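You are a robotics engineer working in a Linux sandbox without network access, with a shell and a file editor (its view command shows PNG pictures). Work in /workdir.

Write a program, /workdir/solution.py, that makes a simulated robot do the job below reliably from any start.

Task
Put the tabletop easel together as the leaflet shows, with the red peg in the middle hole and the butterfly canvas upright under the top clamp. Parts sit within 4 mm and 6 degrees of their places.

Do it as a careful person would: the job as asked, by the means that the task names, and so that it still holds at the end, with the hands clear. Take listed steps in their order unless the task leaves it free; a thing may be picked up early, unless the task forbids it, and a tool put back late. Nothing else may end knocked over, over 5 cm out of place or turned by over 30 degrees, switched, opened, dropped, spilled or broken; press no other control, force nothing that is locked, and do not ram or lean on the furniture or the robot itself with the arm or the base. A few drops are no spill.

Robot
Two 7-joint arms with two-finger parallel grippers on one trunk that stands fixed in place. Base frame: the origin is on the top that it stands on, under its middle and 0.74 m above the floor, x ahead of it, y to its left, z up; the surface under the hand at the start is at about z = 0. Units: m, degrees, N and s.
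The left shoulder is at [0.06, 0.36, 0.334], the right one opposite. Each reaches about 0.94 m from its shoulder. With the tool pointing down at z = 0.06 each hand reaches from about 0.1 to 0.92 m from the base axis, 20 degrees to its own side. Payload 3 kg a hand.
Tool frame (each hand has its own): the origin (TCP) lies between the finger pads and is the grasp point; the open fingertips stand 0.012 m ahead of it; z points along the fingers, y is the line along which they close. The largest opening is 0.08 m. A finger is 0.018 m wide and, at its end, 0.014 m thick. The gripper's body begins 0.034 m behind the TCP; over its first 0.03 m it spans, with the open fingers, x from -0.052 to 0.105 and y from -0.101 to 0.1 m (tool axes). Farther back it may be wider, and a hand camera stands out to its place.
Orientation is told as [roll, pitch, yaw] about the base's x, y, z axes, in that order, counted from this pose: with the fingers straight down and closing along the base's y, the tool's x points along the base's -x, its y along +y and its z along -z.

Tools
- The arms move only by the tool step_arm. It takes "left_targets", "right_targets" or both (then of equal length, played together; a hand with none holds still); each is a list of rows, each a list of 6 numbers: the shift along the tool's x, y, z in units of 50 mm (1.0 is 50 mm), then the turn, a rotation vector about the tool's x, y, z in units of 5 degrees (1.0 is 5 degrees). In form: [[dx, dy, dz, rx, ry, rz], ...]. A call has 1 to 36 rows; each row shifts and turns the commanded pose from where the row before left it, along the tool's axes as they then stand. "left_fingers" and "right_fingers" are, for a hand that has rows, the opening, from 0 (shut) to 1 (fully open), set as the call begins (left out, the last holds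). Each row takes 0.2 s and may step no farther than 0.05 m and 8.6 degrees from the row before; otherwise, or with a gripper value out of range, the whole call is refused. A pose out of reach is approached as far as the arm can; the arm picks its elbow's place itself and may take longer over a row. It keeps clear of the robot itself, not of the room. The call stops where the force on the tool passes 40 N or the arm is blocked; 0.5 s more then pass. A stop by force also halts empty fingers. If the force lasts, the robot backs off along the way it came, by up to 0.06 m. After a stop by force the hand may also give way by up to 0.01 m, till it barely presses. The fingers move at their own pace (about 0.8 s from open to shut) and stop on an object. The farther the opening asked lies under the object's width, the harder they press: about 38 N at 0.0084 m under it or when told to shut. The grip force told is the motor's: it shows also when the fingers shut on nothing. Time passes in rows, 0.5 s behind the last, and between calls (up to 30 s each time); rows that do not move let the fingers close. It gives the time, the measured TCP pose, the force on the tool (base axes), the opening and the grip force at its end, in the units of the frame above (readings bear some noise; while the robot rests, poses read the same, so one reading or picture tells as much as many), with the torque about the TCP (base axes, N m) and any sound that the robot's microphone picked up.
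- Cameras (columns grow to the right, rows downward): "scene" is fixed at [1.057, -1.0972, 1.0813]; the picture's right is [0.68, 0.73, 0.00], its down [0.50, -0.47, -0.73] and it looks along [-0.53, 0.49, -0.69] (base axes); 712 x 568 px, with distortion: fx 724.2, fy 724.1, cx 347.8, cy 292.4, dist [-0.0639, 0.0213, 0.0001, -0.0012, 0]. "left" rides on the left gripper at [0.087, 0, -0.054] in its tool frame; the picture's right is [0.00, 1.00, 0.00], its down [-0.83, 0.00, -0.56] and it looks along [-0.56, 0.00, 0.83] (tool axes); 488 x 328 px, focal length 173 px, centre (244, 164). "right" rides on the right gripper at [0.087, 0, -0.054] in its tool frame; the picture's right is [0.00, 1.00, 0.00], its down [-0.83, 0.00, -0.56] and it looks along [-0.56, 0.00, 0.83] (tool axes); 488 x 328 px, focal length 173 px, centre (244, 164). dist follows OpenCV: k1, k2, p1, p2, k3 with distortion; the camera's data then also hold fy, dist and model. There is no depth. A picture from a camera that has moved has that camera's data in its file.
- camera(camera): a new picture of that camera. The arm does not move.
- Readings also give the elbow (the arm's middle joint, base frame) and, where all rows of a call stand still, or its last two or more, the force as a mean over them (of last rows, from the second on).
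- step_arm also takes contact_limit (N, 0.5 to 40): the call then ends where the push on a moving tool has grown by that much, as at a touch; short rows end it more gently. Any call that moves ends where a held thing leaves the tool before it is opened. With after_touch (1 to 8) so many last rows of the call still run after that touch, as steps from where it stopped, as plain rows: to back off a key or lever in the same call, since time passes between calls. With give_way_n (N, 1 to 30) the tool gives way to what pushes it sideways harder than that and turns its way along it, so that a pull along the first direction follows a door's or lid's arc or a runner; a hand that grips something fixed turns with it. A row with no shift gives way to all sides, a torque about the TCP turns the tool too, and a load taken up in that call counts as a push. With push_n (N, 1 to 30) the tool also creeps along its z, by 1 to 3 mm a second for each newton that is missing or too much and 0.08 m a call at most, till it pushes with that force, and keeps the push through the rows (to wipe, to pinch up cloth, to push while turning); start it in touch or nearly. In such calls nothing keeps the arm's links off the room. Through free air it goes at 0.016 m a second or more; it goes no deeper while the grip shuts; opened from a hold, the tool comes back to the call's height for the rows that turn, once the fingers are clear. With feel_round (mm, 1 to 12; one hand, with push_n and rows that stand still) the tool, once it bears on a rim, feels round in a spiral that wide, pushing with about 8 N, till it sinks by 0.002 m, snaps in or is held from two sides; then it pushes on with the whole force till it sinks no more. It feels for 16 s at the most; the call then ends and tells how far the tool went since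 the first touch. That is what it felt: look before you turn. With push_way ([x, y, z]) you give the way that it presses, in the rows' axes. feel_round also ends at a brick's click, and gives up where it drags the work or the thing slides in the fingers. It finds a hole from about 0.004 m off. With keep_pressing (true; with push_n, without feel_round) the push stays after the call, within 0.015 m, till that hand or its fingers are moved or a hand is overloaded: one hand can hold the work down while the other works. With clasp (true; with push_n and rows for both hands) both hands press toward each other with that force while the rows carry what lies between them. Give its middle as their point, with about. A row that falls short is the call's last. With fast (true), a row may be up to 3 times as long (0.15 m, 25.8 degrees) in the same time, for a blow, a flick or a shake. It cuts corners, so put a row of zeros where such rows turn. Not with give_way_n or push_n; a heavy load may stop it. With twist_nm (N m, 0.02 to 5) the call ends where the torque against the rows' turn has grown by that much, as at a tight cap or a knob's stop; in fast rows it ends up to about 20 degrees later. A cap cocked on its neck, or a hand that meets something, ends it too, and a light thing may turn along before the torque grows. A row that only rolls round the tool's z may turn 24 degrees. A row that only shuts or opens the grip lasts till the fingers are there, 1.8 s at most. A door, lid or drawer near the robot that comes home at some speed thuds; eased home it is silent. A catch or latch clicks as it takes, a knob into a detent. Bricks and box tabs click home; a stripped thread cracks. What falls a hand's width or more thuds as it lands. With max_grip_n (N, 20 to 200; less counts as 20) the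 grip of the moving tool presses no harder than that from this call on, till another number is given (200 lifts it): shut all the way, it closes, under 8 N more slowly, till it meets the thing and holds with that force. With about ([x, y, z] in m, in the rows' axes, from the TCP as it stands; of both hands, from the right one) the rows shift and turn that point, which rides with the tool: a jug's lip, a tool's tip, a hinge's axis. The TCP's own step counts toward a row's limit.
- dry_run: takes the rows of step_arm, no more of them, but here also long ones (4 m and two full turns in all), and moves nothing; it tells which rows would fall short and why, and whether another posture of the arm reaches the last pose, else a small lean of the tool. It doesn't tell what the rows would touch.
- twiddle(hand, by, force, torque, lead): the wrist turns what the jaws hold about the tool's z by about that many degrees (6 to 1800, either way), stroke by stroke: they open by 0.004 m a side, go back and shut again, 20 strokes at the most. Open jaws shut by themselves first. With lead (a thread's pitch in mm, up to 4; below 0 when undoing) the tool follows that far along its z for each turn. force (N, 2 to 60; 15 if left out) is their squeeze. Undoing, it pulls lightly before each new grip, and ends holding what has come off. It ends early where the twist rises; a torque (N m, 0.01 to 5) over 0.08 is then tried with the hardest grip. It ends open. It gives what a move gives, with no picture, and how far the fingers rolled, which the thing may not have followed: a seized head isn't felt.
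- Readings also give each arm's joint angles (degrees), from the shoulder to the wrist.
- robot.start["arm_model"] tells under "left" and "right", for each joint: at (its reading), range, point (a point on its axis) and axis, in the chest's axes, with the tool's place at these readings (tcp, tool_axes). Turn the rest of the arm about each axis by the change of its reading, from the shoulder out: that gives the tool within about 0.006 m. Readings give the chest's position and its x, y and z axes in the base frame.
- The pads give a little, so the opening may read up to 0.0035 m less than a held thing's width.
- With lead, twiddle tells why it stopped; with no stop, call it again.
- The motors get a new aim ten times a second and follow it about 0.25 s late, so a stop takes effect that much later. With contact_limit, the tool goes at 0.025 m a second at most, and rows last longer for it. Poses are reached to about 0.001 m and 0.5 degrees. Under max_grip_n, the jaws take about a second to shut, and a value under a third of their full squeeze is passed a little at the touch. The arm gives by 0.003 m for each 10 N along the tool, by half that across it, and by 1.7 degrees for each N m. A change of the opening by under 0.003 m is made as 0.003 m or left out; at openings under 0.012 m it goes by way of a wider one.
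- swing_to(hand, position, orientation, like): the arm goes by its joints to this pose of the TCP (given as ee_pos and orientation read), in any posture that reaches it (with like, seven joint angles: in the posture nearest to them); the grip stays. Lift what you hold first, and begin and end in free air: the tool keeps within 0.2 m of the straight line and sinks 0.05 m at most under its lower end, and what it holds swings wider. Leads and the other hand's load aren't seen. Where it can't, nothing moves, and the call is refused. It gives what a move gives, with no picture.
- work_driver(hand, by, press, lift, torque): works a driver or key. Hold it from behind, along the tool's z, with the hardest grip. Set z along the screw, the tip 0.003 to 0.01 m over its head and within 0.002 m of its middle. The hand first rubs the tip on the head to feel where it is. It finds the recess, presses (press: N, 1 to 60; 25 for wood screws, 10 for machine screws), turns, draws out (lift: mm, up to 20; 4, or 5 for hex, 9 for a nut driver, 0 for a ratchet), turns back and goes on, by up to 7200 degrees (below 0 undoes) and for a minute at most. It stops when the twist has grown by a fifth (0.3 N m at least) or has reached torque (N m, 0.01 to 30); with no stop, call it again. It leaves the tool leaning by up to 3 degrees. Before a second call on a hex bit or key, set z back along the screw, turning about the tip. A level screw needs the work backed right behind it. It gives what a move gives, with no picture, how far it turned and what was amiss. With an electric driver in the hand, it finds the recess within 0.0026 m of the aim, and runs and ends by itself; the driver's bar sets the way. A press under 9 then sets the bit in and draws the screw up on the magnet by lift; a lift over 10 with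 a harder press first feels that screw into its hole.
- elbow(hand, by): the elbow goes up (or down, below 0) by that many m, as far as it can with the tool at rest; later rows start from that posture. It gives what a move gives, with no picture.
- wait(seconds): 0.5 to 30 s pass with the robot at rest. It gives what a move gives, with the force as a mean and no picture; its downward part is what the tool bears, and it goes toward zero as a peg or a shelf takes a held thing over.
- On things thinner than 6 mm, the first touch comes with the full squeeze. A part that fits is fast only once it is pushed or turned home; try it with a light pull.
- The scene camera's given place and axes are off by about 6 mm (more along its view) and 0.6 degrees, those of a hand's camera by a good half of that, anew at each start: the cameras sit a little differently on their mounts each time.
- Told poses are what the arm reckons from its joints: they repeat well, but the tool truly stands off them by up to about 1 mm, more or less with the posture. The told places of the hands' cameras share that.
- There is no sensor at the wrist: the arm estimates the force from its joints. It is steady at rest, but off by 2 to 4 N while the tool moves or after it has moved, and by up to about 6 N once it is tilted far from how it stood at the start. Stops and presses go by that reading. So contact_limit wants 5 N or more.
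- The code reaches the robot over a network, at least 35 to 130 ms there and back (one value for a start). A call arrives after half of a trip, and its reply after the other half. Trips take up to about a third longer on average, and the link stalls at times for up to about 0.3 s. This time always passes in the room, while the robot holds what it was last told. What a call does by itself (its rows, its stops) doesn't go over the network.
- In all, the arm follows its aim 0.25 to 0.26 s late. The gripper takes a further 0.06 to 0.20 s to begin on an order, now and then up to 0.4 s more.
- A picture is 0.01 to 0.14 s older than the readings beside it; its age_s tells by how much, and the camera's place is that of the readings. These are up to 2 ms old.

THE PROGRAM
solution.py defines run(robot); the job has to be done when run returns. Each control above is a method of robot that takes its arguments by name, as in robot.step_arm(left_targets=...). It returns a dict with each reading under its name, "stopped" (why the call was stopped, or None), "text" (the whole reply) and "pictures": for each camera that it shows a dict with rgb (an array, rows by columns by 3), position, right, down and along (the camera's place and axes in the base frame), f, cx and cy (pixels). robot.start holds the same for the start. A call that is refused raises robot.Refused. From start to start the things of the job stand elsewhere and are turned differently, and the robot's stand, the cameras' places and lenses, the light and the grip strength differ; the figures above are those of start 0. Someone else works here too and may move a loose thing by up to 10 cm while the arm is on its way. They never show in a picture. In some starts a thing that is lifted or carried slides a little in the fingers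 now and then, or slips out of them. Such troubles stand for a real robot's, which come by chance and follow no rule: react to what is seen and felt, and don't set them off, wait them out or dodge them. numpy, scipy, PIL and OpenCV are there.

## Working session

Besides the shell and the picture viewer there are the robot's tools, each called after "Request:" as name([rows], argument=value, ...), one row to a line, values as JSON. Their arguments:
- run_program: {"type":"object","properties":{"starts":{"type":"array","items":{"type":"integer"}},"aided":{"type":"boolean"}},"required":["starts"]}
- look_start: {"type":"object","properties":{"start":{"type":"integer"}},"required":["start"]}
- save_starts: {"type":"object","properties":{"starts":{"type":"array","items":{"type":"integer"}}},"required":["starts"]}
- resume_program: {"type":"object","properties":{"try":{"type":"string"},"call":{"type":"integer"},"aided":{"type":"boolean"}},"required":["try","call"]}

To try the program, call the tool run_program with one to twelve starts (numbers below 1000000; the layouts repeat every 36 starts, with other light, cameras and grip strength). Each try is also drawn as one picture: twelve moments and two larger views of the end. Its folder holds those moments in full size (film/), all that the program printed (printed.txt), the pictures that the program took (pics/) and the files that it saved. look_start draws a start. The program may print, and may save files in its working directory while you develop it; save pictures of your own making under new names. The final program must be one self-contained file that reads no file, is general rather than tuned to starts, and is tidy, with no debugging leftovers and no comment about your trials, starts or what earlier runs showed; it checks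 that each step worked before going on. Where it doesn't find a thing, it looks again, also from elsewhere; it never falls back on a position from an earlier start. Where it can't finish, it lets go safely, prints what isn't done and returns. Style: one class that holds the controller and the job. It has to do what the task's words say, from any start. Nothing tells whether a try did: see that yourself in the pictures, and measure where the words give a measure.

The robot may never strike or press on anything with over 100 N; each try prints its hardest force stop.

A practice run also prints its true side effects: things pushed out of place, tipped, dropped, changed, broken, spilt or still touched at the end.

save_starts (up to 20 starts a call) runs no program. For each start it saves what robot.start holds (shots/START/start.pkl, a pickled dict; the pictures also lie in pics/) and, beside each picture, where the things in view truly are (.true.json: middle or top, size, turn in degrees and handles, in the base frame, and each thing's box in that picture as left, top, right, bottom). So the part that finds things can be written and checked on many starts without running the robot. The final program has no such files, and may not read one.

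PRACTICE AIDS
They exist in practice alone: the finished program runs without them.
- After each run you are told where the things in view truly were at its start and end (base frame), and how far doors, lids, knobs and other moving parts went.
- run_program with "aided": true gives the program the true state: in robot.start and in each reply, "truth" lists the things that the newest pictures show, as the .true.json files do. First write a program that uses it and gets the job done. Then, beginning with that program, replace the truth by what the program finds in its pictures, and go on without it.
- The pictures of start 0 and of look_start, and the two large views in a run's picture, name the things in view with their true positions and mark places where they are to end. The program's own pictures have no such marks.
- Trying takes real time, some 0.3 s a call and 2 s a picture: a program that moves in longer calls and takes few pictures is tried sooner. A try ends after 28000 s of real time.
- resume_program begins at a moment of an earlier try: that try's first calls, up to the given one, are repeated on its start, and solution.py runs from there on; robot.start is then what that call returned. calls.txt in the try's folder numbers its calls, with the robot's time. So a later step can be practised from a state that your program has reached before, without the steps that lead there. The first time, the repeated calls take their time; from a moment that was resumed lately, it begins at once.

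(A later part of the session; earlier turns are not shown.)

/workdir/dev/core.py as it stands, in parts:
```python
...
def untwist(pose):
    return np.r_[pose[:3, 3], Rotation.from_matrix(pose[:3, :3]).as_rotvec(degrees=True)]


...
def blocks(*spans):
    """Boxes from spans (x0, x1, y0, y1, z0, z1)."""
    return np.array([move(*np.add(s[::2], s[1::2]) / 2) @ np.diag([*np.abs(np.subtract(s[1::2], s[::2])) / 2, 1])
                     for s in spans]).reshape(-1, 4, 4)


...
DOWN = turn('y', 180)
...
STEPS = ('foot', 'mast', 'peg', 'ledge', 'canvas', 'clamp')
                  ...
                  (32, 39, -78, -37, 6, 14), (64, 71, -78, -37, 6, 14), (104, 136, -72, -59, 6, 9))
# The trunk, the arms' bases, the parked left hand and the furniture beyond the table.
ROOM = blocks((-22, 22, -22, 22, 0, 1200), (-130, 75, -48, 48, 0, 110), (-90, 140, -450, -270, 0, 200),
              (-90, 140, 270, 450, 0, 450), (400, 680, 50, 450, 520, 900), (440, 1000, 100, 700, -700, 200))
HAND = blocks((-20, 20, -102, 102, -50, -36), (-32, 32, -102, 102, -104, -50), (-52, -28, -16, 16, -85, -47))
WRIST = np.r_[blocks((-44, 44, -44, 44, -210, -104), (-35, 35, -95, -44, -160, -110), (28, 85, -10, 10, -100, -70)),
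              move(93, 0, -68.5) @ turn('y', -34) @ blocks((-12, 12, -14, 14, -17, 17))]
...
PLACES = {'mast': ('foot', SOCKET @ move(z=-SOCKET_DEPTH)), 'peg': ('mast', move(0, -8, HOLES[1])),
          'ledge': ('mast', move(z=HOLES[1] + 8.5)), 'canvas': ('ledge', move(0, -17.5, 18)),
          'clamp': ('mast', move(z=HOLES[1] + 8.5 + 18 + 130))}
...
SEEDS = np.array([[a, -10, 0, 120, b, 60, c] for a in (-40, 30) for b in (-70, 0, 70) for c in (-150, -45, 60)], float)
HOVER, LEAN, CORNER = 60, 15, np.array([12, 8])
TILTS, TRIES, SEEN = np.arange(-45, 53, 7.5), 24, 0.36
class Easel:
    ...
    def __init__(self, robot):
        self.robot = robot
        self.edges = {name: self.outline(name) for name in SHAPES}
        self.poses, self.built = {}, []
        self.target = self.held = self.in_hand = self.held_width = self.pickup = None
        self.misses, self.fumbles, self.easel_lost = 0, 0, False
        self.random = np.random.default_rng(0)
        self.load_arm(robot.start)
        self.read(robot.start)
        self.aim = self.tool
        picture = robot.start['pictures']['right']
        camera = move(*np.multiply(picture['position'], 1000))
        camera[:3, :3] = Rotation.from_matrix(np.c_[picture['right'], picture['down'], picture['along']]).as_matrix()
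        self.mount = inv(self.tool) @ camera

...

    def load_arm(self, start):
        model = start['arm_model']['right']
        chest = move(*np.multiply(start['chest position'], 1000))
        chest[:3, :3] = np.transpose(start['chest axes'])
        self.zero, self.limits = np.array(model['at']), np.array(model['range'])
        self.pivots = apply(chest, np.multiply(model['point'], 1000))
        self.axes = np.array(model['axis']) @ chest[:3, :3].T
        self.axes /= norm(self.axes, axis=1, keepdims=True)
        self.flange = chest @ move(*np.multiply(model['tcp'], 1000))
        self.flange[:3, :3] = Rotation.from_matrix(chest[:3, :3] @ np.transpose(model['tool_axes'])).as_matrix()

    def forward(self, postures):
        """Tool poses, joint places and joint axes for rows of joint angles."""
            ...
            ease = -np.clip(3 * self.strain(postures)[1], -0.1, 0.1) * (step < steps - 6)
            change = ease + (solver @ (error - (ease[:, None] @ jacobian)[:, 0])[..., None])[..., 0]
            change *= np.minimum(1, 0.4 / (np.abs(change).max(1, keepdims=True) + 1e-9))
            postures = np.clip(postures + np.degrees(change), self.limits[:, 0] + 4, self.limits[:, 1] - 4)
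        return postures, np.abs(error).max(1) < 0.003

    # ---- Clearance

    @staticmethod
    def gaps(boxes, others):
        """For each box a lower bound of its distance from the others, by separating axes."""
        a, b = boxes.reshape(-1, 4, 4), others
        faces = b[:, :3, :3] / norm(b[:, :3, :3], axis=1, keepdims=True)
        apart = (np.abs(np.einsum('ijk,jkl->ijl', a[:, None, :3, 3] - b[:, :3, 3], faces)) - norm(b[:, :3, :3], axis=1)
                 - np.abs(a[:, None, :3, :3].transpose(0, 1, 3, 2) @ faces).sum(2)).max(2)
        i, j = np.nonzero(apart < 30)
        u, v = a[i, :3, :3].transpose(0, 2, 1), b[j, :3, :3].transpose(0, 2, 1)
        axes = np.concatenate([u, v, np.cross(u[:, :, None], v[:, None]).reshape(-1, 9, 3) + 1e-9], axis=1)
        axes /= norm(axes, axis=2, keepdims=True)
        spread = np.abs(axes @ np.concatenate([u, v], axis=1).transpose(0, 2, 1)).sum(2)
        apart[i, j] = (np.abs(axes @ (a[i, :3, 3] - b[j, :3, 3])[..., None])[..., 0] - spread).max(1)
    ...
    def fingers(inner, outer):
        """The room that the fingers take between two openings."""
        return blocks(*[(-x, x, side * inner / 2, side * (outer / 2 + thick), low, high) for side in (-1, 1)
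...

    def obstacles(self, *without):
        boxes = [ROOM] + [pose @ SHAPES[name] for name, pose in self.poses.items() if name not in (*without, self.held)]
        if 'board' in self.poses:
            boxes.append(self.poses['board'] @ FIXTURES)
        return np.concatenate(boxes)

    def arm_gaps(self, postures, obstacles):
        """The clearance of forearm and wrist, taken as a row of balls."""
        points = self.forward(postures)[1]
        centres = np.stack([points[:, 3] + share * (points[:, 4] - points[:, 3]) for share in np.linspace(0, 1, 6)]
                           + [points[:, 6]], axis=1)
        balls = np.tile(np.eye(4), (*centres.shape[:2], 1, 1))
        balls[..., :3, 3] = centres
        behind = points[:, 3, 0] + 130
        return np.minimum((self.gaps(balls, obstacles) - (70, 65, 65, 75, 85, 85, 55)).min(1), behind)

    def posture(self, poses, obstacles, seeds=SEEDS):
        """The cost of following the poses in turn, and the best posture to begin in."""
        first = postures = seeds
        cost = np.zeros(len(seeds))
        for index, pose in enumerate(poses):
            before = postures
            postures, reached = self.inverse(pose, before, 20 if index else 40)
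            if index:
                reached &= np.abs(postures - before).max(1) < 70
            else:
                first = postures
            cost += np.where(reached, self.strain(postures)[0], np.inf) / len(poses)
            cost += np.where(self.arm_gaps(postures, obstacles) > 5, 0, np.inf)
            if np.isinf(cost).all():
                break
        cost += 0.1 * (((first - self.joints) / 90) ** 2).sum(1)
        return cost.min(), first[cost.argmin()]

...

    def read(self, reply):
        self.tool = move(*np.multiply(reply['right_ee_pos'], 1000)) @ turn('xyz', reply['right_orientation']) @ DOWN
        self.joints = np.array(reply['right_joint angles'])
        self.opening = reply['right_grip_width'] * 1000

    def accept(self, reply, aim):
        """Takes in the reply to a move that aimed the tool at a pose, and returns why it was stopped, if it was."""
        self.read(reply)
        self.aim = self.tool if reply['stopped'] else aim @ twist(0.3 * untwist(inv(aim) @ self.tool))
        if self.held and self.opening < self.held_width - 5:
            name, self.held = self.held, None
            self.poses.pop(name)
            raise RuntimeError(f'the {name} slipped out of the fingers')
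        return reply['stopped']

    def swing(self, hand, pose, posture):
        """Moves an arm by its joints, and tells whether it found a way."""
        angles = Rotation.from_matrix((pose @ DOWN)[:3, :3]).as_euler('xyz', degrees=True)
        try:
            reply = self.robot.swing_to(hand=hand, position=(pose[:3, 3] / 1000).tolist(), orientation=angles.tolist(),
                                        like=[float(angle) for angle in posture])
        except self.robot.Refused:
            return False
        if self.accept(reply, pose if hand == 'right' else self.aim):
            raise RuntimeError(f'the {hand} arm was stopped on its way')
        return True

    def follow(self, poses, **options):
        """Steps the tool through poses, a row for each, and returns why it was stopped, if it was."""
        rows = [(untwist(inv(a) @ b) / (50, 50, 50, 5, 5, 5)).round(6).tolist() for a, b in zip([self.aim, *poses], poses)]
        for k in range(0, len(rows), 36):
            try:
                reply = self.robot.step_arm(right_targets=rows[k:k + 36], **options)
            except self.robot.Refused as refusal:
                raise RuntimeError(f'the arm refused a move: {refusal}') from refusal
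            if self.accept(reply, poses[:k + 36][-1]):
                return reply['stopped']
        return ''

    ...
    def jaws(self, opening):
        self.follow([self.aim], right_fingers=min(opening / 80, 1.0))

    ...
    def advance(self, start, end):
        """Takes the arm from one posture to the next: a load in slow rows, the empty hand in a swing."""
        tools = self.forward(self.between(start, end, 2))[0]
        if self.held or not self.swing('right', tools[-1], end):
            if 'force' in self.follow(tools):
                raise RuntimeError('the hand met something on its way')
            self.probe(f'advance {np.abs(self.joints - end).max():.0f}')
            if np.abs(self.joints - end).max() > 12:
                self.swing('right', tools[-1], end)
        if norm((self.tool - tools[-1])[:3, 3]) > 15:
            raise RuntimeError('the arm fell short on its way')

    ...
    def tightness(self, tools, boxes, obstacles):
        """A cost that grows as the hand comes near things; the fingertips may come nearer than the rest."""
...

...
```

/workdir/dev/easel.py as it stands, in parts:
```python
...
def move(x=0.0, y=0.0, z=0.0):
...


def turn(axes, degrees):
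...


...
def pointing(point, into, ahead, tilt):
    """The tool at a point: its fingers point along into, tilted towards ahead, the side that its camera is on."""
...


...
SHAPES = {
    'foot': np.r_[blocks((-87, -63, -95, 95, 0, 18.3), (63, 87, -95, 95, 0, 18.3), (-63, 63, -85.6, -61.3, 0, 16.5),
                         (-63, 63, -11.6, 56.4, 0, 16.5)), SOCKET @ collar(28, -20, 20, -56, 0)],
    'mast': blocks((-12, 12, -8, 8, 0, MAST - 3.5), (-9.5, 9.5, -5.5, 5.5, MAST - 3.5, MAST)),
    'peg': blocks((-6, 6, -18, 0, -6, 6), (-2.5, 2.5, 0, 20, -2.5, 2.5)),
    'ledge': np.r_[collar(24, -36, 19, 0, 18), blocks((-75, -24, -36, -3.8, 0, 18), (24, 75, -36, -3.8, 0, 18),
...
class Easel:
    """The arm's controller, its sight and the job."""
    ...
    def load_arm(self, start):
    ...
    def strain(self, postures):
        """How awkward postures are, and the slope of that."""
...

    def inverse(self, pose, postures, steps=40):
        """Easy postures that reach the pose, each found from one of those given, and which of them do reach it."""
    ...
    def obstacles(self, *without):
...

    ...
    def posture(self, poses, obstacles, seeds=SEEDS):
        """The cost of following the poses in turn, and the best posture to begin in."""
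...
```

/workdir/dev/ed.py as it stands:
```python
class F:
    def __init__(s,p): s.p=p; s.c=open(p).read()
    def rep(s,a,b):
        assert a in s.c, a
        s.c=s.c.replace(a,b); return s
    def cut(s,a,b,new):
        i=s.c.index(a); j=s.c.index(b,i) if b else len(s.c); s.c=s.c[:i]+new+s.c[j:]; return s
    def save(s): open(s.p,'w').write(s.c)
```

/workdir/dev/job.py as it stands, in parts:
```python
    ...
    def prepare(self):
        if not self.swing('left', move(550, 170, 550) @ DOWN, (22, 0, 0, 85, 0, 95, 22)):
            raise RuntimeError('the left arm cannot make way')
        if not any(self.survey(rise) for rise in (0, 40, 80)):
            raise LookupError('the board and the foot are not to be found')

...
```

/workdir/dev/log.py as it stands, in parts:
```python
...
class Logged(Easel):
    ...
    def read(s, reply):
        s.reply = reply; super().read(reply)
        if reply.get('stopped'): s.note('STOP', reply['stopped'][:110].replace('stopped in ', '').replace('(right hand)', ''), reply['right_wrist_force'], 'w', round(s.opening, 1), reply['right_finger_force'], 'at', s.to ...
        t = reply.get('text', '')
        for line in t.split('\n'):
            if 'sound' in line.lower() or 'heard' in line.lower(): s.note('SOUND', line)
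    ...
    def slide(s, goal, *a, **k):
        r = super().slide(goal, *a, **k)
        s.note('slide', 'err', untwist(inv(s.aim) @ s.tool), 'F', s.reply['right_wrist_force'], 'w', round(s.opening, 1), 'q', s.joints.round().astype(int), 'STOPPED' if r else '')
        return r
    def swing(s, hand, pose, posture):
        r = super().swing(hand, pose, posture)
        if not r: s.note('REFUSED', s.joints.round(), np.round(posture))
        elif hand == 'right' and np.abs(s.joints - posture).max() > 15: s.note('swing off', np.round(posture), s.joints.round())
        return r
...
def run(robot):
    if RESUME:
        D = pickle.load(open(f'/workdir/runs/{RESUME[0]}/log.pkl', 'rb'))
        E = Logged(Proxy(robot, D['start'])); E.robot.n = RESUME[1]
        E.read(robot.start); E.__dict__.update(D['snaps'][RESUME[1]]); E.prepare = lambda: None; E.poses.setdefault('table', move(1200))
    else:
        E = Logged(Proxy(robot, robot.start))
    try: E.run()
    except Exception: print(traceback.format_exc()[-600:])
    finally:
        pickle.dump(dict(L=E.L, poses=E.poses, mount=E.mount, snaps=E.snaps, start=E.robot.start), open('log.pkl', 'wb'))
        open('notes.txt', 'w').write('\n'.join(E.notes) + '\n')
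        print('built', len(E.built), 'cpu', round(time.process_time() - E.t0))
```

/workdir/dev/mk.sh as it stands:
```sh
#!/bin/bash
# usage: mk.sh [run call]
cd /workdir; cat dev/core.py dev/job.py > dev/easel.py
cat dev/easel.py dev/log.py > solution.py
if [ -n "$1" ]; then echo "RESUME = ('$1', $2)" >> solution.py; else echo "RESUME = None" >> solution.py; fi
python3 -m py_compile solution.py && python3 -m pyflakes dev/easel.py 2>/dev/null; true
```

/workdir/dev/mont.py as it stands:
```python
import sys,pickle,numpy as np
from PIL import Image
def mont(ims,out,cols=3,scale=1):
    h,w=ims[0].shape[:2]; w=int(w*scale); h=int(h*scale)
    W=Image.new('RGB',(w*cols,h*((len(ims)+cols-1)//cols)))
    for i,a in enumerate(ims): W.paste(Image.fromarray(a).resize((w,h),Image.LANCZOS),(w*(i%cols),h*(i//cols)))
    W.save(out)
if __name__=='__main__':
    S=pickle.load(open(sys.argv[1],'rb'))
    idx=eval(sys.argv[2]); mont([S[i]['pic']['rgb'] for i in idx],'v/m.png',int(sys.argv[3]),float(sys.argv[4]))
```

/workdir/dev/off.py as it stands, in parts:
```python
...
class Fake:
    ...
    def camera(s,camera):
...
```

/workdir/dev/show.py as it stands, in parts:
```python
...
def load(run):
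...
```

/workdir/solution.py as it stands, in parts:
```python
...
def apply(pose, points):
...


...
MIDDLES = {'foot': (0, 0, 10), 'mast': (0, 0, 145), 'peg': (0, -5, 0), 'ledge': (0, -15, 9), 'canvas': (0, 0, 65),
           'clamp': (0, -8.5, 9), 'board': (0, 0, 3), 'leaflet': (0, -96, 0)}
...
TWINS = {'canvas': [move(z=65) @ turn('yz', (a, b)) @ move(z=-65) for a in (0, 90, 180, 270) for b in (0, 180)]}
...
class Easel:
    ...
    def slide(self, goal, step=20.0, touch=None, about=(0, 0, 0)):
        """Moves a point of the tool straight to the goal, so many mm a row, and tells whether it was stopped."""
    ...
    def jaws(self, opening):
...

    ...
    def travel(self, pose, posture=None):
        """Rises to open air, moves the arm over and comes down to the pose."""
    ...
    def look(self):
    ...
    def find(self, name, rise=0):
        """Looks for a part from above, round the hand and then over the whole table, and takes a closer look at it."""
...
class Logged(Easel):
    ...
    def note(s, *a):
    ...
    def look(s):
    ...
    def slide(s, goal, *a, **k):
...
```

```bash
cd /workdir && cat > dev/t52.py <<'E'
from show import *
import copy
D=pickle.load(open('runs/034_start78/log.pkl','rb')); ALL=pickle.load(open('dev/all36.pkl','rb'))
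R=Easel(Fake(D['start'])); s=copy.copy(D['start']); s['arm_model']={'right':s['arm_model']['left']}
L=Easel(Fake(D['start'])); L.load_arm(s); L.joints=np.array([22,0,0,85,0,95,22.]); R.joints=np.array([0,0,0,100,0,80,0.])
print(R.limits.tolist())
easel.ROOM=np.delete(easel.ROOM,4,0)
SE=np.array([[a,20,0,110,b,60,c] for a in (-40,10,60) for b in (-70,0,70) for c in (-170,-45,80)],float)
for lay in (44,39,36):
  P=dict(ALL[lay]); [P.pop(n) for n in ('foot','mast','peg','ledge','canvas','clamp')]
  R.poses=L.poses=P; obs=R.obstacles(); bx=P['board'][0,3]; print('board',P['board'][:2,3])
  for (x,y) in ((bx+40,-200),(bx+40,-430),(bx-60,-200),(bx+100,-430),(bx+60,30)):
    out=[]
    for tilt in (25,35,50):
      row=''
      for yaw in (-45,-20,0,20,45):
        for sgn in (1,-1):
          C=move(x,y,65+8)@turn('z',yaw)
          ok=''
          for E,side in ((R,-1),(L,1)):
            g=pointing((sgn*45,side*79,2),-Z,-side*Y,tilt)
            poses=[C@turn('y',-sgn*a)@g for a in (90,60,30,0)]
            c,q=E.posture(poses,obs,SE); ok+='-' if np.isinf(c) else str(min(int(c),9))
          row+=ok+(' ' if sgn>0 else ' | ')
      out.append(row)
    print((round(x),y)); print('\n'.join(out))
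E
OMP_NUM_THREADS=1 python3 dev/t52.py
```

```text
[[-164.0, 164.0], [-99.0, 99.0], [-164.0, 164.0], [6.0, 174.0], [-164.0, 164.0], [-33.0, 179.0], [-209.0, 119.0]]
board [ 239.7 -235.3]
(280, -200)
-- -- | -- -- | -- -- | -- -- | 2- 0- | 
-1 -- | -- -- | -- -- | -- -- | 1- 0- | 
-- -- | -2 -- | -- -- | 2- 1- | 0- 0- | 
(280, -430)
-- -- | -- -- | 2- -- | 1- 0- | 0- 0- | 
-- -- | -- -- | 1- 0- | 0- 0- | 0- 0- | 
-1 -- | 1- 1- | 0- 0- | 0- 0- | 0- 0- | 
(180, -200)
-- -1 | -- -- | -- -- | -- -- | -- -- | 
-- -1 | -- -1 | -- -- | -- -- | -- -- | 
-1 -1 | -- -1 | -- -- | -- -- | -- -- | 
(340, -430)
-- -- | -- -- | 1- 0- | 0- 0- | 0- 0- | 
-- -- | -- 1- | 1- 0- | 0- 0- | 0- 0- | 
-- -- | 1- 0- | 03 0- | 0- 0- | 0- 0- | 
(300, 30)
-- -- | -- 1- | -- 1- | -- 0- | 1- -- | 
-- -- | -- -- | -- 1- | -- 0- | 1- 0- | 
-- -- | -- -- | -- 1- | 1- 1- | 0- 0- | 
board [ 278.5 -179.6]
(318, -200)
-- -- | -- -- | -1 -- | -- -- | 1- 0- | 
-1 -- | -- -- | -- -- | -- 1- | 1- 0- | 
-- -- | -2 -- | -- -- | 1- 0- | 0- 0- | 
(318, -430)
-- -- | -- -- | 1- 0- | 1- 0- | 0- 0- | 
-- -- | -- -- | 1- 0- | 0- 0- | 0- 0- | 
-- -- | -- 0- | 03 0- | 0- 0- | 0- 0- | 
(218, -200)
-- -- | -- -1 | -- -- | -- -- | -- -- | 
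-- -- | -- -1 | -- -- | -- -- | -- -- | 
-1 -- | -- -- | -- -1 | -- -- | 1- 0- | 
(378, -430)
-- -- | -- 0- | 1- 0- | 0- 0- | 0- 0- | 
-- -- | 2- 0- | 1- 0- | 0- 0- | 0- 0- | 
-- -- | 1- 0- | 0- 0- | 0- 0- | 0- 0- | 
(338, 30)
-- -- | -- 1- | -- 1- | -- 0- | 1- -- | 
-- -- | -- 1- | -- 1- | 2- 0- | 0- 0- | 
-- -- | -- -- | -- 1- | 1- 0- | 0- 0- | 
board [ 326.1 -222. ]
(366, -200)
-- -- | -- -- | -- -- | 2- 0- | 0- 0- | 
-- -- | -- -- | -- 1- | 1- 0- | 01 0- | 
-- -- | -- -- | 2- 1- | 1- 0- | 0- 0- | 
(366, -430)
-- -- | -- 0- | 1- 0- | 0- 0- | 0- 0- | 
-- -- | -- 0- | 1- 0- | 0- 0- | 0- 0- | 
-- -- | -- 0- | 0- 0- | 0- 0- | 0- 0- | 
(266, -200)
-- -- | -- -1 | -- -- | -- -- | -- -- | 
-1 -- | -- -1 | -- -- | -- -- | 1- 0- | 
-1 -- | -- -- | -- -- | -- -- | 0- 0- | 
(426, -430)
-- 1- | -- 0- | 11 0- | 0- 0- | 0- 0- | 
-- 1- | 1- 0- | 01 0- | 0- 0- | 0- 0- | 
-- 1- | 1- 0- | 0- 0- | 01 0- | 0- 0- | 
(386, 30)
1- 1- | 1- 1- | -- 1- | -- 0- | 0- -- | 
-- -- | -- 1- | -- 1- | 2- 0- | 0- 0- | 
-- -- | -- 1- | 3- 1- | 1- 0- | 0- 0- | 
```

```bash
cd /workdir && for r in 018_start40 023_start48 026_start61 026_start69 026_start70 030_start60 030_start77; do echo "== $r"; cut -c1-100 runs/$r/printed.txt | tr '\n' ' ' | cut -c1-420; echo; grep -E "canvas.*(STOP.*left the tool|BEGIN)|push_out.*STOP|park.*TROUBLE|grip plan_parking \[" runs/$r/notes.txt | sed -E 's/ +/ /g; s/the held thing left the tool; the commanded pose is now the measured one//' | cut -c1-120| head -12; done; ls runs | tail -20 | tr '\n' ' '
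```

```text
== 018_start40
the canvas slipped out of the fingers the canvas slipped out of the fingers the canvas is not to be found built 4 cpu 15 

[124 take canvas] BEGIN
[137 take canvas] STOP row 6 : the held thing left the tool; the commanded [1.6, 0.2, -0.2] w 0.0 17.0 at [222. -50. 172
[140 find canvas] BEGIN
[146 take canvas] BEGIN
[157 take canvas] STOP row 7 : the held thing left the tool; the commanded [1.4, -0.1, -1.7] w 0.0 17.0 at [220. -40. 18
[160 find canvas] BEGIN
== 023_start48
Setback: the canvas slipped out of the fingers. The easel is put together. built 6 cpu 21 

[116 take canvas] BEGIN
[129 put canvas] BEGIN
[132 put canvas] STOP stopped : the held thing left the tool; the commanded pose is n [-3.1, -0.1, 0.5] w 0.0 29.1 at [ 
[135 find canvas] BEGIN
[158 take canvas] BEGIN
[167 put canvas] BEGIN
== 026_start61
Setback: the peg did not go into its place. Setback: the canvas slipped out of the fingers. Setback: the clamp slipped out of the fingers. The easel is put together. built 6 cpu 45 

[124 pick_up canvas] BEGIN
[134 take canvas] STOP row 6 : the held thing left the tool; the commanded [1.8, 0.4, -2.9] w 0.0 27.9 at [ 266. -135. 1
[137 pick_up canvas] BEGIN
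[137 find canvas] BEGIN
[175 put canvas] BEGIN
== 026_start69
Setback: the ledge did not go into its place. Setback: the canvas slipped out of the fingers. The easel is put together. built 6 cpu 31 

[124 pick_up canvas] BEGIN
[134 put canvas] BEGIN
[136 put canvas] STOP stopped : the held thing left the tool; the commanded pose is n [0.9, 1.2, 0.4] w 0.0 19.0 at [ 31
[139 pick_up canvas] BEGIN
[139 find canvas] BEGIN
[162 put canvas] BEGIN
== 026_start70
Setback: the canvas slipped out of the fingers. Stopped: the canvas is not to be found. Not in place: canvas, clamp. built 4 cpu 30 

[112 pick_up canvas] BEGIN
[122 put canvas] BEGIN
[124 put canvas] STOP stopped : the held thing left the tool; the commanded pose is n [-2.7, -1.4, 0.8] w 0.0 20.3 at [ 
[127 pick_up canvas] BEGIN
[127 find canvas] BEGIN
== 030_start60
An outlook is left out: a pose is out of reach. An outlook is left out: a pose is out of reach. Setback: the peg did not go into its place. Setback: the ledge slipped out of the fingers. Setback: the ledge is not where it was. An outlook is left out: a pose is out of reach. An outlook is left out: a pose is out of reach. Setback: the canvas slipped out of the fingers. Setback: the canvas slipped out of the fingers. S

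[61 pick_up peg] grip plan_parking [ 0. -9. 15. -123. -123. -8.] 52 74 [ 18. 9. 5. 151. 12. 25. -43.] 17
[216 pick_up canvas] BEGIN
[226 take canvas] STOP row 6 : the held thing left the tool; the commanded [2.7, 3.9, 0.0] w 0.0 19.1 at [ 292. -101. 17
[229 pick_up canvas] BEGIN
[229 find canvas] BEGIN
[257 take canvas] STOP row 7 : the held thing left the tool; the commanded [2.7, 2.7, 1.5] w 0.0 18.7 at [310. -99. 172.
[260 pick_up canvas] BEGIN
[260 find canvas] BEGIN
[290 put canvas] BEGIN
== 030_start77
Setback: the mast slipped out of the fingers. An outlook is left out: a pose is out of reach. Setback: the canvas slipped out of the fingers. Stopped: the canvas is not to be found. Not in place: canvas, clamp. built 4 cpu 38 

[144 pick_up canvas] BEGIN
[157 put canvas] BEGIN
[158 put canvas] STOP stopped : the held thing left the tool; the commanded pose is n [-2.8, -2.1, -0.4] w 0.0 26.4 at [
[161 pick_up canvas] BEGIN
[161 find canvas] BEGIN
029_start56 030_start60 030_start72 030_start73 030_start74 030_start75 030_start76 030_start77 030_start78 031_start72 032_start72 033_start56 034_start76 034_start77 034_start78 034_start79 034_start80 034_start81 034_start82 034_start83 
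```

```bash
cd /workdir && cp dev/core.py dev/core_v6.py && cp dev/job.py dev/job_v6.py && cat > /tmp/e.py <<'E'
import sys; sys.path.insert(0,'dev')
from ed import F
f=F('dev/core.py')
f.rep('''# The trunk, the arms' bases, the parked left hand and the furniture beyond the table.
ROOM = blocks((-22, 22, -22, 22, 0, 1200), (-130, 75, -48, 48, 0, 110), (-90, 140, -450, -270, 0, 200),
              (-90, 140, 270, 450, 0, 450), (400, 680, 50, 450, 520, 900), (440, 1000, 100, 700, -700, 200))
''','''# The trunk, the arms' bases and the furniture beyond the table.
ROOM = blocks((-22, 22, -22, 22, 0, 1200), (-130, 75, -48, 48, 0, 110), (-90, 140, -450, -270, 0, 200),
              (-90, 140, 270, 450, 0, 200), (440, 1000, 100, 700, -700, 200))
BALLS = np.array([70, 65, 65, 75, 85, 85, 55])
''')
f.rep('''        self.load_arm(robot.start)
        self.read(robot.start)
        self.aim = self.tool
''','''        self.reply = robot.start
        self.use('right')
''')
f.cut("    def load_arm(self, start):","        chest = move(",'''    def use(self, hand):
        """Makes this the arm that is moved and planned for. The other one stands still and is kept clear of."""
        self.load_arm('left' if hand == 'right' else 'right')
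        self.other_arm = self.limbs(self.joints)
        self.load_arm(hand)

    def load_arm(self, hand):
        start, self.hand = self.robot.start, hand
        self.read(self.reply)
        self.aim, model = self.tool, start['arm_model'][hand]
''')
f.rep("        boxes = [ROOM] + [pose","        boxes = [ROOM, self.other_arm] + [pose")
f.cut("    def arm_gaps(self","    def posture(self",'''    def balls(self, postures):
        """The middles of a row of balls that stand for forearm and wrist, as poses."""
        points = self.forward(postures)[1]
        balls = np.tile(np.eye(4), (len(points), len(BALLS), 1, 1))
        balls[..., :3, 3] = np.stack([points[:, 3] + share * (points[:, 4] - points[:, 3]) for share in np.linspace(0, 1, 6)]
                                     + [points[:, 6]], axis=1)
        return balls

    def limbs(self, posture):
        """Boxes that stand for the arm from its elbow to its fingertips."""
        cubes = self.balls(posture[None])[0] @ blocks(*0.8 * np.outer(BALLS, (-1, 1) * 3))
        return np.r_[cubes, self.forward(posture[None])[0][0] @ np.r_[HAND, WRIST, self.fingers(0, 80)]]

    def arm_gaps(self, postures, obstacles):
        """The clearance of forearm and wrist; the elbow also has to stay clear of the wall behind."""
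        balls = self.balls(postures)
        return np.minimum((self.gaps(balls, obstacles) - BALLS).min(1), balls[:, 0, 0, 3] + 130)

''')
f.cut("    def read(self, reply):","    def accept(",'''    def read(self, reply):
        self.reply = reply
        self.tool = move(*np.multiply(reply[f'{self.hand}_ee_pos'], 1000)) @ turn('xyz', reply[f'{self.hand}_orientation']) @ DOWN
        self.joints = np.array(reply[f'{self.hand}_joint angles'])
        self.opening = reply[f'{self.hand}_grip_width'] * 1000

''')
f.rep('''    def swing(self, hand, pose, posture):
        """Moves an arm by''','''    def swing(self, pose, posture):
        """Moves the arm by''')
f.rep("swing_to(hand=hand,","swing_to(hand=self.hand,")
f.rep('''        if self.accept(reply, pose if hand == 'right' else self.aim):
            raise RuntimeError(f'the {hand} arm''','''        if self.accept(reply, pose):
            raise RuntimeError(f'the {self.hand} arm''')
f.rep('''    def follow(self, poses, **options):''','''    @staticmethod
    def rows(poses):
        return [(untwist(inv(a) @ b) / (50, 50, 50, 5, 5, 5)).round(6).tolist() for a, b in zip(poses, poses[1:])]

    def follow(self, poses, **options):''')
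f.rep("        rows = [(untwist(inv(a) @ b) / (50, 50, 50, 5, 5, 5)).round(6).tolist() for a, b in zip([self.aim, *poses], poses)]\n","        rows = self.rows([self.aim, *poses])\n")
f.rep("step_arm(right_targets=rows[k:k + 36], **options)","step_arm(**{f'{self.hand}_targets': rows[k:k + 36]}, **options)")
f.rep("self.follow([self.aim], right_fingers=min(opening / 80, 1.0))","self.follow([self.aim], **{f'{self.hand}_fingers': min(opening / 80, 1.0)})")
f.rep("self.swing('right', tools[-1], end)","self.swing(tools[-1], end)")
f.save()
F('dev/job.py').rep('''        if not self.swing('left', move(550, 170, 550) @ DOWN, (22, 0, 0, 85, 0, 95, 22)):
            raise RuntimeError('the left arm cannot make way')
''','''        self.use('left')
        if not self.swing(*PARKED):
            raise RuntimeError('the left arm cannot make way')
        self.use('right')
''').save()
F('dev/core.py').rep("HOVER, LEAN,","PARKED = move(550, 170, 550) @ DOWN, np.array([22.0, 0, 0, 85, 0, 95, 22])\nHOVER, LEAN,").save()
F('dev/log.py').rep('''    def swing(s, hand, pose, posture):
        r = super().swing(hand, pose, posture)''','''    def swing(s, pose, posture):
        r = super().swing(pose, posture)''').rep("elif hand == 'right' and np.abs","elif np.abs").rep('''        s.reply = reply; super().read(reply)
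        if reply.get('stopped')''','''        old = s.reply; super().read(reply)
        if old is reply: return
        if reply.get('stopped')''').rep("reply['right_wrist_force'], 'w'","reply[s.hand + '_wrist_force'], 'w'").rep("s.reply['right_wrist_force']","s.reply[s.hand + '_wrist_force']").rep("E.read(robot.start); E.__dict__","E.read(robot.start); E.use('right'); E.__dict__").save()
E
python3 /tmp/e.py && dev/mk.sh; cat > dev/t53.py <<'E'
from show import *
from multiprocessing import Pool
D=pickle.load(open('runs/034_start78/log.pkl','rb')); ALL=pickle.load(open('dev/all36.pkl','rb'))
SE=np.array([[a,10,0,110,b,60,c] for a in (-40,50) for b in (-70,0,70) for c in (-170,-45,80)],float)
def grip(side,up,cam,t,r,h=1.5,zc=112):
    g=pointing((0,0,0),-up*Y,cam*side*X,-cam*t); f=np.sign(g[2,1])
    return move(65*side,h*up,zc)@turn('x',up*r)@g@move(cam*9,-47*f,-12)
def job(a):
    lay,x,y=a
    E=Easel(Fake(D['start'])); E.reply=D['L'][-1]['read']; E.use('right')
    P=dict(ALL[lay]); bx=P['board'][0,3]; P['foot']=move(bx+40,-690)@turn('z',-170)
    for n in STEPS[1:4]: P[n]=P[PLACES[n][0]]@PLACES[n][1]
    P.pop('canvas'); P.pop('clamp'); P.pop('board'); E.poses=P; out=f'{lay} {bx+x:.0f},{y}: '
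    for yaw in (45,70,90,110,135,160):
      for up in (1,-1):
        best=[]
        for hand,side in (('right',-1),('left',1)):
            E.use(hand); E.other_arm=np.zeros((0,4,4)); obs=E.obstacles(); b=(99,'--')
            C=move(bx+x,y)@turn('z',yaw)
            path=[C@move(z=z)@turn('x',up*a)@move(z=-65) for z,a in ((8.5,90),(95,90),(95,45),(65,0))]
            for cam,t,r in ((1,15,35),(1,30,30),(-1,35,30)):
                g=grip(side,up,cam,t,r); T=[p@g for p in path]
                c=E.tightness(T,E.fingers(80,80),obs)
                if c<b[0]: c+=E.posture(T,obs,SE)[0]; b=min(b,(c,f'{"o" if cam>0 else "i"}{t//10}'))
            best.append(b[1])
        out+=''.join(best)+(' ' if up>0 else '|')
    return out
if __name__=='__main__':
    g=grip(1,1,1,15,35); print(g.round(2))
    print('\n'.join(Pool(2).map(job,[(lay,x,y) for lay in (44,36) for x in (-60,20,100) for y in (-50,-250,-430,-520)])))
E
OMP_NUM_THREADS=1 python3 dev/t53.py
```

```text
[[ 1.   0.  -0.3 76.8]
 [-0.2 -0.6 -0.8 36. ]
 [-0.1  0.8 -0.6 78.8]
 [ 0.   0.   0.   1. ]]Traceback (most recent call last):
  File "/tmp/e.py", line 86, in <module>
    if reply.get('stopped')''').rep("reply['right_wrist_force'], 'w'","reply[s.hand + '_wrist_force'], 'w'").rep("s.reply['right_wrist_force']","s.reply[s.hand + '_wrist_force']").rep("E.read(robot.start); E.__dict__","E.read(robot.start); E.use('right'); E.__dict__").save()
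                                                                                                             ~~~^^^^^^^^^^^^^^^^^^^^^^^^^^^^^^^^^^^^^^^^^^^^^^^^^^^^^^^^^^^^^^^^^^^
  File "/workdir/dev/ed.py", line 4, in rep
    assert a in s.c, a
           ^^^^^^^^
AssertionError: s.reply['right_wrist_force']
multiprocessing.pool.RemoteTraceback: 
"""
Traceback (most recent call last):
  File "/workdir/dev/t53.py", line 10, in job
    E=Easel(Fake(D['start'])); E.reply=D['L'][-1]['read']; E.use('right')
                                                           ^^^^^
AttributeError: 'Easel' object has no attribute 'use'
"""

The above exception was the direct cause of the following exception:

Traceback (most recent call last):
  File "/workdir/dev/t53.py", line 30, in <module>
    print('\n'.join(Pool(2).map(job,[(lay,x,y) for lay in (44,36) for x in (-60,20,100) for y in (-50,-250,-430,-520)])))
                    ~~~~~~~~~~~^^^^^^^^^^^^^^^^^^^^^^^^^^^^^^^^^^^^^^^^^^^^^^^^^^^^^^^^^^^^^^^^^^^^^^^^^^^^^^^^^^^^^^^^
AttributeError: 'Easel' object has no attribute 'use'
```

```bash
cd /workdir && cat > /tmp/e.py <<'E'
import sys; sys.path.insert(0,'dev')
from ed import F
F('dev/log.py').rep('''    def swing(s, hand, pose, posture):
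        r = super().swing(hand, pose, posture)''','''    def swing(s, pose, posture):
        r = super().swing(pose, posture)''').rep("elif hand == 'right' and np.abs","elif np.abs").rep('''        s.reply = reply; super().read(reply)
        if reply.get('stopped')''','''        old = s.reply; super().read(reply)
        if old is reply: return
        if reply.get('stopped')''').rep("['right_wrist_force']","[s.hand + '_wrist_force']").rep("E.read(robot.start); E.__dict__","E.read(robot.start); E.use('right'); E.__dict__").save()
E
python3 /tmp/e.py && dev/mk.sh; OMP_NUM_THREADS=1 python3 dev/t53.py | tail -24
```

```text
44 180,-50: ---- ----|---- ----|---- ----|---- ----|---- ----|---- ----|
44 180,-250: ---- ----|---- ----|---- --o1|---- ----|---- ----|---- ----|
44 180,-430: ---- ----|---- ----|---- ----|---- ----|---- ----|---- ----|
44 180,-520: ---- ----|---- ----|---- ----|---- ----|---- ----|---- ----|
44 260,-50: ---- ----|---- ----|---- ----|---- ----|---- ----|---- ----|
44 260,-250: ---- ----|---- ----|---- ----|---- --o1|---- ----|---- ----|
44 260,-430: ---- ----|---- ----|---- ----|---- ----|---- o1--|---- ----|
44 260,-520: ---- ----|---- ----|---- ----|---- ----|---- ----|---- ----|
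44 340,-50: ---- ----|o1-- ----|---- ----|---- ----|---- ----|---- ----|
44 340,-250: ---- ----|---- --o1|---- ----|---- ----|---- o3--|---- o1--|
44 340,-430: ---- ----|---- ----|---- ----|---- o3--|---- ----|---- o1--|
44 340,-520: ---- ----|---- ----|---- ----|---- ----|---- ----|---- ----|
36 266,-50: ---- ----|---- ----|---- ----|---- ----|---- ----|---- ----|
36 266,-250: ---- ----|---- ----|---- ----|---- --o1|---- ----|---- ----|
36 266,-430: ---- ----|---- ----|---- ----|---- ----|---- ----|---- o1--|
36 266,-520: ---- ----|---- ----|---- ----|---- ----|---- ----|---- ----|
36 346,-50: ---- ----|o1-- ----|---- ----|---- ----|---- ----|---- ----|
36 346,-250: ---- ----|---- --o1|---- ----|---- ----|---- ----|---- o1--|
36 346,-430: ---- ----|---- ----|---- ----|---- ----|---- o1--|---- ----|
36 346,-520: ---- ----|---- ----|---- ----|---- ----|---- ----|---- ----|
36 426,-50: ---- o1--|---- ----|---- ----|---- ----|---- o1--|---- --o1|
36 426,-250: ---- ----|---- ----|---- ----|---- o3--|---- o3--|---- o1o1|
36 426,-430: ---- ----|---- ----|---- o1--|---- o1o1|---- ----|---- o1--|
36 426,-520: ---- ----|---- ----|---- ----|---- ----|---- ----|---- ----|
```

```bash
cd /workdir && cat > /tmp/t.py <<'E'
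import sys; sys.path.insert(0,'dev')
from t53 import *
E=Easel(Fake(D['start']))
C=move(300,-300)@turn('z',90)
for cam,t,r in ((1,15,35),(1,15,25),(1,30,30),(1,30,20),(-1,35,30),(-1,35,20)):
  for z,a in ((8.5,90),(65,0)):
    T=C@move(z=z)@turn('x',a)@move(z=-65)@grip(1,1,cam,t,r)
    B=T@np.r_[E.fingers(80,80),HAND,WRIST]
    print(cam,t,r,a,(B[:,2,3]-np.abs(B[:,2,:3]).sum(1)).round(), E.gaps(B,C@move(z=z)@turn('x',a)@move(z=-65)@SHAPES['canvas']).round())
E
python3 /tmp/t.py
```

```text
1 15 35 90 [ 56.  72.  83.   2.  14.  22.  10.  19.  78.  92. 149.  76.  54.] [ 39.  55.  66.  -0.   4.  18.  32.  46.  61.  75. 132.  59.  99.]
1 15 35 0 [ 27.  33.  35. 104. 115. 122.  12.  18.  96.  94.  57.  97.  80.] [ 39.  55.  66.   0.   4.  18.  32.  46.  61.  75. 132.  59.  99.]
1 15 25 90 [ 43.  60.  72.   3.  18.  27.  22.  31.  79. 100. 145.  75.  52.] [ 29.  43.  55.  -0.   7.  21.  35.  49.  62.  83. 128.  58.  99.]
1 15 25 0 [ 18.  21.  21. 104. 112. 117.  -7.  -2.  81.  71.  28.  84.  70.] [ 29.  43.  55.  -0.   7.  21.  35.  49.  62.  83. 128.  58.  99.]
1 30 30 90 [ 46.  60.  70.  -1.  10.  17.   6.  11.  78.  76. 128.  49.  27.] [ 33.  43.  53.   0.   9.  21.  35.  49.  61.  59. 111.  73. 108.]
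1 30 30 0 [ 20.  23.  24. 101. 110. 116.  -4.  -0.  88.  70.  31.  75.  59.] [ 33.  43.  53.   0.   9.  21.  35.  49.  61.  59. 111.  73. 108.]
1 30 20 90 [ 31.  47.  58.  -1.  13.  22.  17.  22.  78.  81. 120.  45.  22.] [ 20.  30.  41.   0.   9.  23.  37.  51.  61.  64. 103.  73. 108.]
1 30 20 0 [ 14.  14.  12. 102. 108. 112. -19. -17.  74.  52.   7.  67.  55.] [ 20.  30.  41.   0.   9.  23.  37.  51.  61.  64. 103.  73. 108.]
-1 35 30 90 [ -2.   8.  15.  45.  58.  68.   2.   6.  37.  67.  51.  96. 110.] [-0. 11. 22. 31. 41. 51. 36. 50. 64. 50. 49. 79. 93.]
-1 35 30 0 [101. 109. 114.  19.  22.  22.  -6.  -3.  64.  66. 147. 102. 108.] [ 0. 11. 22. 31. 41. 51. 36. 50. 64. 50. 49. 79. 93.]
-1 35 20 90 [ -2.  11.  19.  30.  45.  55.  13.  17.  33.  72.  64.  96. 112.] [-0. 11. 24. 19. 38. 38. 38. 52. 64. 55. 49. 79. 95.]
-1 35 20 0 [102. 107. 111.  14.  13.  11. -20. -19.  57.  49. 135.  85.  88.] [ 0. 11. 24. 19. 38. 38. 38. 52. 64. 55. 49. 79. 95.]
```

```bash
cd /workdir && cat > /tmp/t.py <<'E'
import sys; sys.path.insert(0,'dev')
from t53 import *
E=Easel(Fake(D['start'])); E.reply=D['L'][-1]['read']; E.poses={'table':move(1200)}
for hand,side in (('right',-1),('left',1)):
 E.use(hand); E.other_arm=np.zeros((0,4,4)); obs=E.obstacles()
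 for up in (1,-1):
  C=move(340,-250)@turn('z',100)
  for z,a in ((8.5,90),(95,45),(65,0)):
    T=C@move(z=z)@turn('x',up*a)@move(z=-65)@grip(side,up,1,15,35)
    q,ok=E.inverse(T,SE); g=E.arm_gaps(q,obs); k=np.argmin(E.strain(q)[0]+1000*~ok+100*(g<5))
    print(hand,up,a,T[:3,3].round(),T[:3,2].round(2),ok.sum(),(ok&(g>5)).sum(),q[k].round(),g[k].round(),E.tightness([T],E.fingers(80,80),obs))
E
python3 /tmp/t.py
```

```text
right 1 90 [ 367. -323.   45.] [-0.6  0.2 -0.8] 15 15 [  -7.   18.    8.  146.   10.   52. -102.] 68.0 1.3030447829427516
right 1 45 [ 338. -328.  130.] [ 0.1  0.3 -0.9] 1 1 [  -1.    4.  -19.  156. -132.  -26.   15.] 90.0 0.10281860008947724
right 1 0 [ 318. -332.   79.] [ 0.7  0.4 -0.6] 0 0 [ 29. -12. -47. 170. 137.  47.  96.] 59.0 inf
right -1 90 [ 340. -328.   45.] [ 0.5  0.3 -0.8] 4 3 [-17.   7.  17. 169. 143.  33. 112.] 51.0 1.3030447829427516
right -1 45 [ 369. -323.  130.] [-0.2  0.2 -0.9] 15 15 [  -4.  -10.    7.  164.   23.   40. -116.] 105.0 0.0719286149987507
right -1 0 [ 389. -319.   79.] [-0.8  0.1 -0.6] 15 15 [ -7.  27.   8. 129.   6.  80. -93.] 78.0 0.5953244657268539
left 1 90 [ 340. -172.   45.] [-0.5 -0.3 -0.8] 16 14 [ 31.  42.  25. 112.  36.  38. -55.] 25.0 1.3030447829427516
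left 1 45 [ 311. -177.  130.] [ 0.2 -0.2 -0.9] 15 14 [ 56.  22.   7. 129. -29.  14.   8.] 85.0 0.1369578919597295
left 1 0 [ 291. -181.   79.] [ 0.8 -0.1 -0.6] 10 4 [ 69.  32.   8. 121. -93.  55.  67.] 40.0 0.5953244657268539
left -1 90 [ 313. -177.   45.] [ 0.6 -0.2 -0.8] 12 6 [ 64.  34.   3. 119. -89.  30.  63.] 58.0 1.3030447829427516
left -1 45 [ 342. -172.  130.] [-0.1 -0.3 -0.9] 16 16 [ 42.  24.  19. 124.  17.  24. -35.] 67.0 0.08604570962112885
left -1 0 [ 362. -168.   79.] [-0.7 -0.4 -0.6] 16 13 [ 29.  45.  20. 101.  45.  64. -57.] 14.0 0.5953244657268539
```

```bash
cd /workdir && cat > dev/x1.py <<'E'

def xgrip(side, up, cam, t, psi, zc, h=0):
    g = pointing((0, 0, 0), -up * Y, cam * side * X, -cam * t)
    g = turn('y', psi) @ g
    tips = np.array([(-cam * 9, y, 12) for y in (-14, 14)])
    tip = tips[np.argmin(side * apply(g, tips)[:, 0])]
    return move(65 * side, h * up, zc) @ g @ move(*-tip)
def xbuild(s, name):
    s.find('canvas'); s.stage = 'clasp'
    best = (np.inf,)
    for twin in TWINS['canvas']:
        pose = s.poses['canvas'] @ twin; up = np.sign(pose[2, 1]); total, plan = 0, {}
        for hand, side in (('right', -1), ('left', 1)):
            s.use(hand); keep, s.other_arm = s.other_arm, np.zeros((0, 4, 4)); obs = s.obstacles('canvas'); b = (np.inf, None, None)
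            for cam, t, psi in itertools.product((1,), (15, 22), (-15, 15)):
                g = xgrip(side, up, cam, t, psi, 120, 0)
                T = [move(z=z) @ pose @ move(x=side * o) @ g for z, o in ((60, 10), (0, 10), (0, 0), (140, 0))]
                c = s.tightness(T, s.fingers(0, 0), obs)
                if c < b[0]:
                    st, q = s.posture(T, obs); b = min(b, (c + st, g, q), key=lambda o: o[0])
            total += b[0]; plan[hand] = (side, b[1], b[2])
        total += 5 * (pose[1, 0] < 0)
        s.note('twin', pose[:3, 0], pose[:3, 2], total)
        if total < best[0]: best = (total, pose, plan)
    _, pose, plan = best
    print('pose', untwist(pose), apply(pose, MIDDLES['canvas']), pose[2, :3].round(2))
    for hand, (side, g, q) in plan.items():
        s.use(hand); s.jaws(0); s.travel(move(z=60) @ pose @ move(x=side * 10) @ g, q)
        print(hand, s.slide(pose @ move(x=side * 10) @ g, 4, touch=7), s.slide(pose @ move(x=side * 1.5) @ g, 2))
    s.use('right')
    def both(path, **k):
        rows = {f'{h}_targets': s.rows([p @ g for p in path]) for h, (_, g, _) in plan.items()}
        r = s.robot.step_arm(**rows, **k); s.read(r); s.aim = s.tool
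        gap = norm(np.subtract(r['left_ee_pos'], r['right_ee_pos'])) * 1000
        print(r['stopped'], r['right_wrist_force'], r['left_wrist_force'], round(gap, 1), r['right_ee_pos'], r['clock']); return r
    about = (apply(inv(plan['right'][1]), (0, 0, 120)) / 1000).tolist()
    r = both([pose] * 8, clasp=True, push_n=4, about=about); print(r['text'][:300]); s.look()
    for z0 in (0, 45, 90):
        both([move(z=z0 + 4.5 * k) @ pose for k in range(11)], clasp=True, push_n=4, about=about); s.look(); s.robot.camera(camera='scene')
    raise LookupError('end')
Logged.build = xbuild
E
dev/mk.sh 034_start78 373; cat dev/x1.py >> solution.py
```

```text
(no output)
```

Request:
resume_program(try="034_start78", call=373, aided=true)

```text
start 78: the program ran to its end; ended at 823 s after 33 calls; force stops 0; side effects: none; picture: runs/035_start78/film.png
truly, at the start (base frame, m): easel foot middle [0.333, -0.565, 0.035], turned -136.0 degrees; easel mast middle [0.309, -0.209, 0.021], turned 175.0 degrees; ledge peg middle [0.388, -0.095, 0.015], turned 85.0 degrees; canvas ledge middle [0.409, -0.312, 0.019], turned 145.0 degrees; butterfly canvas middle [0.249, -0.144, 0.071], turned 85.0 degrees; top clamp middle [0.408, -0.2, 0.019], turned 86.0 degrees; easel parts board middle [0.324, -0.21, 0.01], turned 85.0 degrees; easel leaflet middle [0.054, -0.682, 0.133], turned 85.0 degrees
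truly, at the end (base frame, m): easel foot middle [0.367, -0.7, 0.035], turned -170.0 degrees; easel mast middle [0.376, -0.751, 0.169], turned -170.0 degrees; ledge peg middle [0.373, -0.731, 0.114], turned -153.0 degrees; canvas ledge middle [0.373, -0.734, 0.135], turned -170.0 degrees; butterfly canvas middle [0.35, -0.164, 0.032], turned 81.0 degrees; top clamp middle [0.419, -0.201, 0.017], turned 84.0 degrees; easel parts board middle [0.324, -0.208, 0.01], turned 86.0 degrees
pose [ 287.6 -154.1   17.4  -53.5   67.1  -80.4] [ 350.  -165.    31.7] [-0.1 -1.   0.2]
right False False
Stopped: the arm fell short on its way. Not in place: canvas, clamp.
built 4 cpu 7
```

```bash
cd /workdir && grep -E "clasp" runs/035_start78/notes.txt | sed -E 's/ +/ /g' | cut -c1-260; tail -8 runs/035_start78/calls.txt | cut -c1-250; python3 - <<'E'
from PIL import Image
im=Image.open('runs/035_start78/film.png'); im.crop((0,600,1280,1000)).save('v/m.png')
E
```

```text
[389 clasp] twin [0.2 1. 0. ] [ 1. -0.2 0.2] inf
[389 clasp] twin [-0.2 -1. -0. ] [ 1. -0.2 0.2] 7.425881545231706
[389 clasp] twin [-1. 0.2 -0.2] [0.2 1. 0. ] inf
[389 clasp] twin [-1. 0.2 -0.2] [-0.2 -1. -0. ] inf
[389 clasp] twin [-0.2 -1. -0. ] [-1. 0.2 -0.2] 9.054562130372064
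[389 clasp] twin [0.2 1. 0. ] [-1. 0.2 -0.2] inf
[389 clasp] twin [ 1. -0.2 0.2] [-0.2 -1. -0. ] inf
[389 clasp] twin [ 1. -0.2 0.2] [0.2 1. 0. ] inf
[395 clasp] slide err [-0.1 0.6 -0.5 -0. 0.1 -0. ] F [-0.8, 0.8, 0.4] w 0.0 q [ 27 21 14 138 -37 38 -170] 
[396 clasp] slide err [-0. 0.5 -0.4 -0. 0.1 -0. ] F [0.7, 1.0, 1.5] w 0.0 q [ 26 20 14 139 -38 37 -170] 
[397 clasp] route None [3.12, 0.0] [[550, 170, 550], [591, 111, 540], [573, -58, 390], [511, -231, 377], [376, -261, 106]] 1.1
[402 clasp] REFUSED [ 46. 43. 9. 46. -22. 98. -119.] [ 57. 62. 6. 15. -24. 108. -157.]
[403 clasp] PROBE advance 47
[404 clasp] REFUSED [ 36. 56. 52. 33. -58. 109. -123.] [ 57. 62. 6. 15. -24. 108. -157.]
[406 clasp] slide err [ 15.7 -29.3 3.4 -0. -1.4 -14.3] F [1.4, -1.3, 0.5] w 14.0 q [ 36 56 52 33 -58 109 -122] 
397 810.0 s step_arm
398 812.7 s swing_to
399 814.3 s swing_to
400 815.9 s swing_to
401 817.6 s swing_to
402 821.1 s step_arm
403 822.2 s step_arm
404 823.0 s step_arm
```

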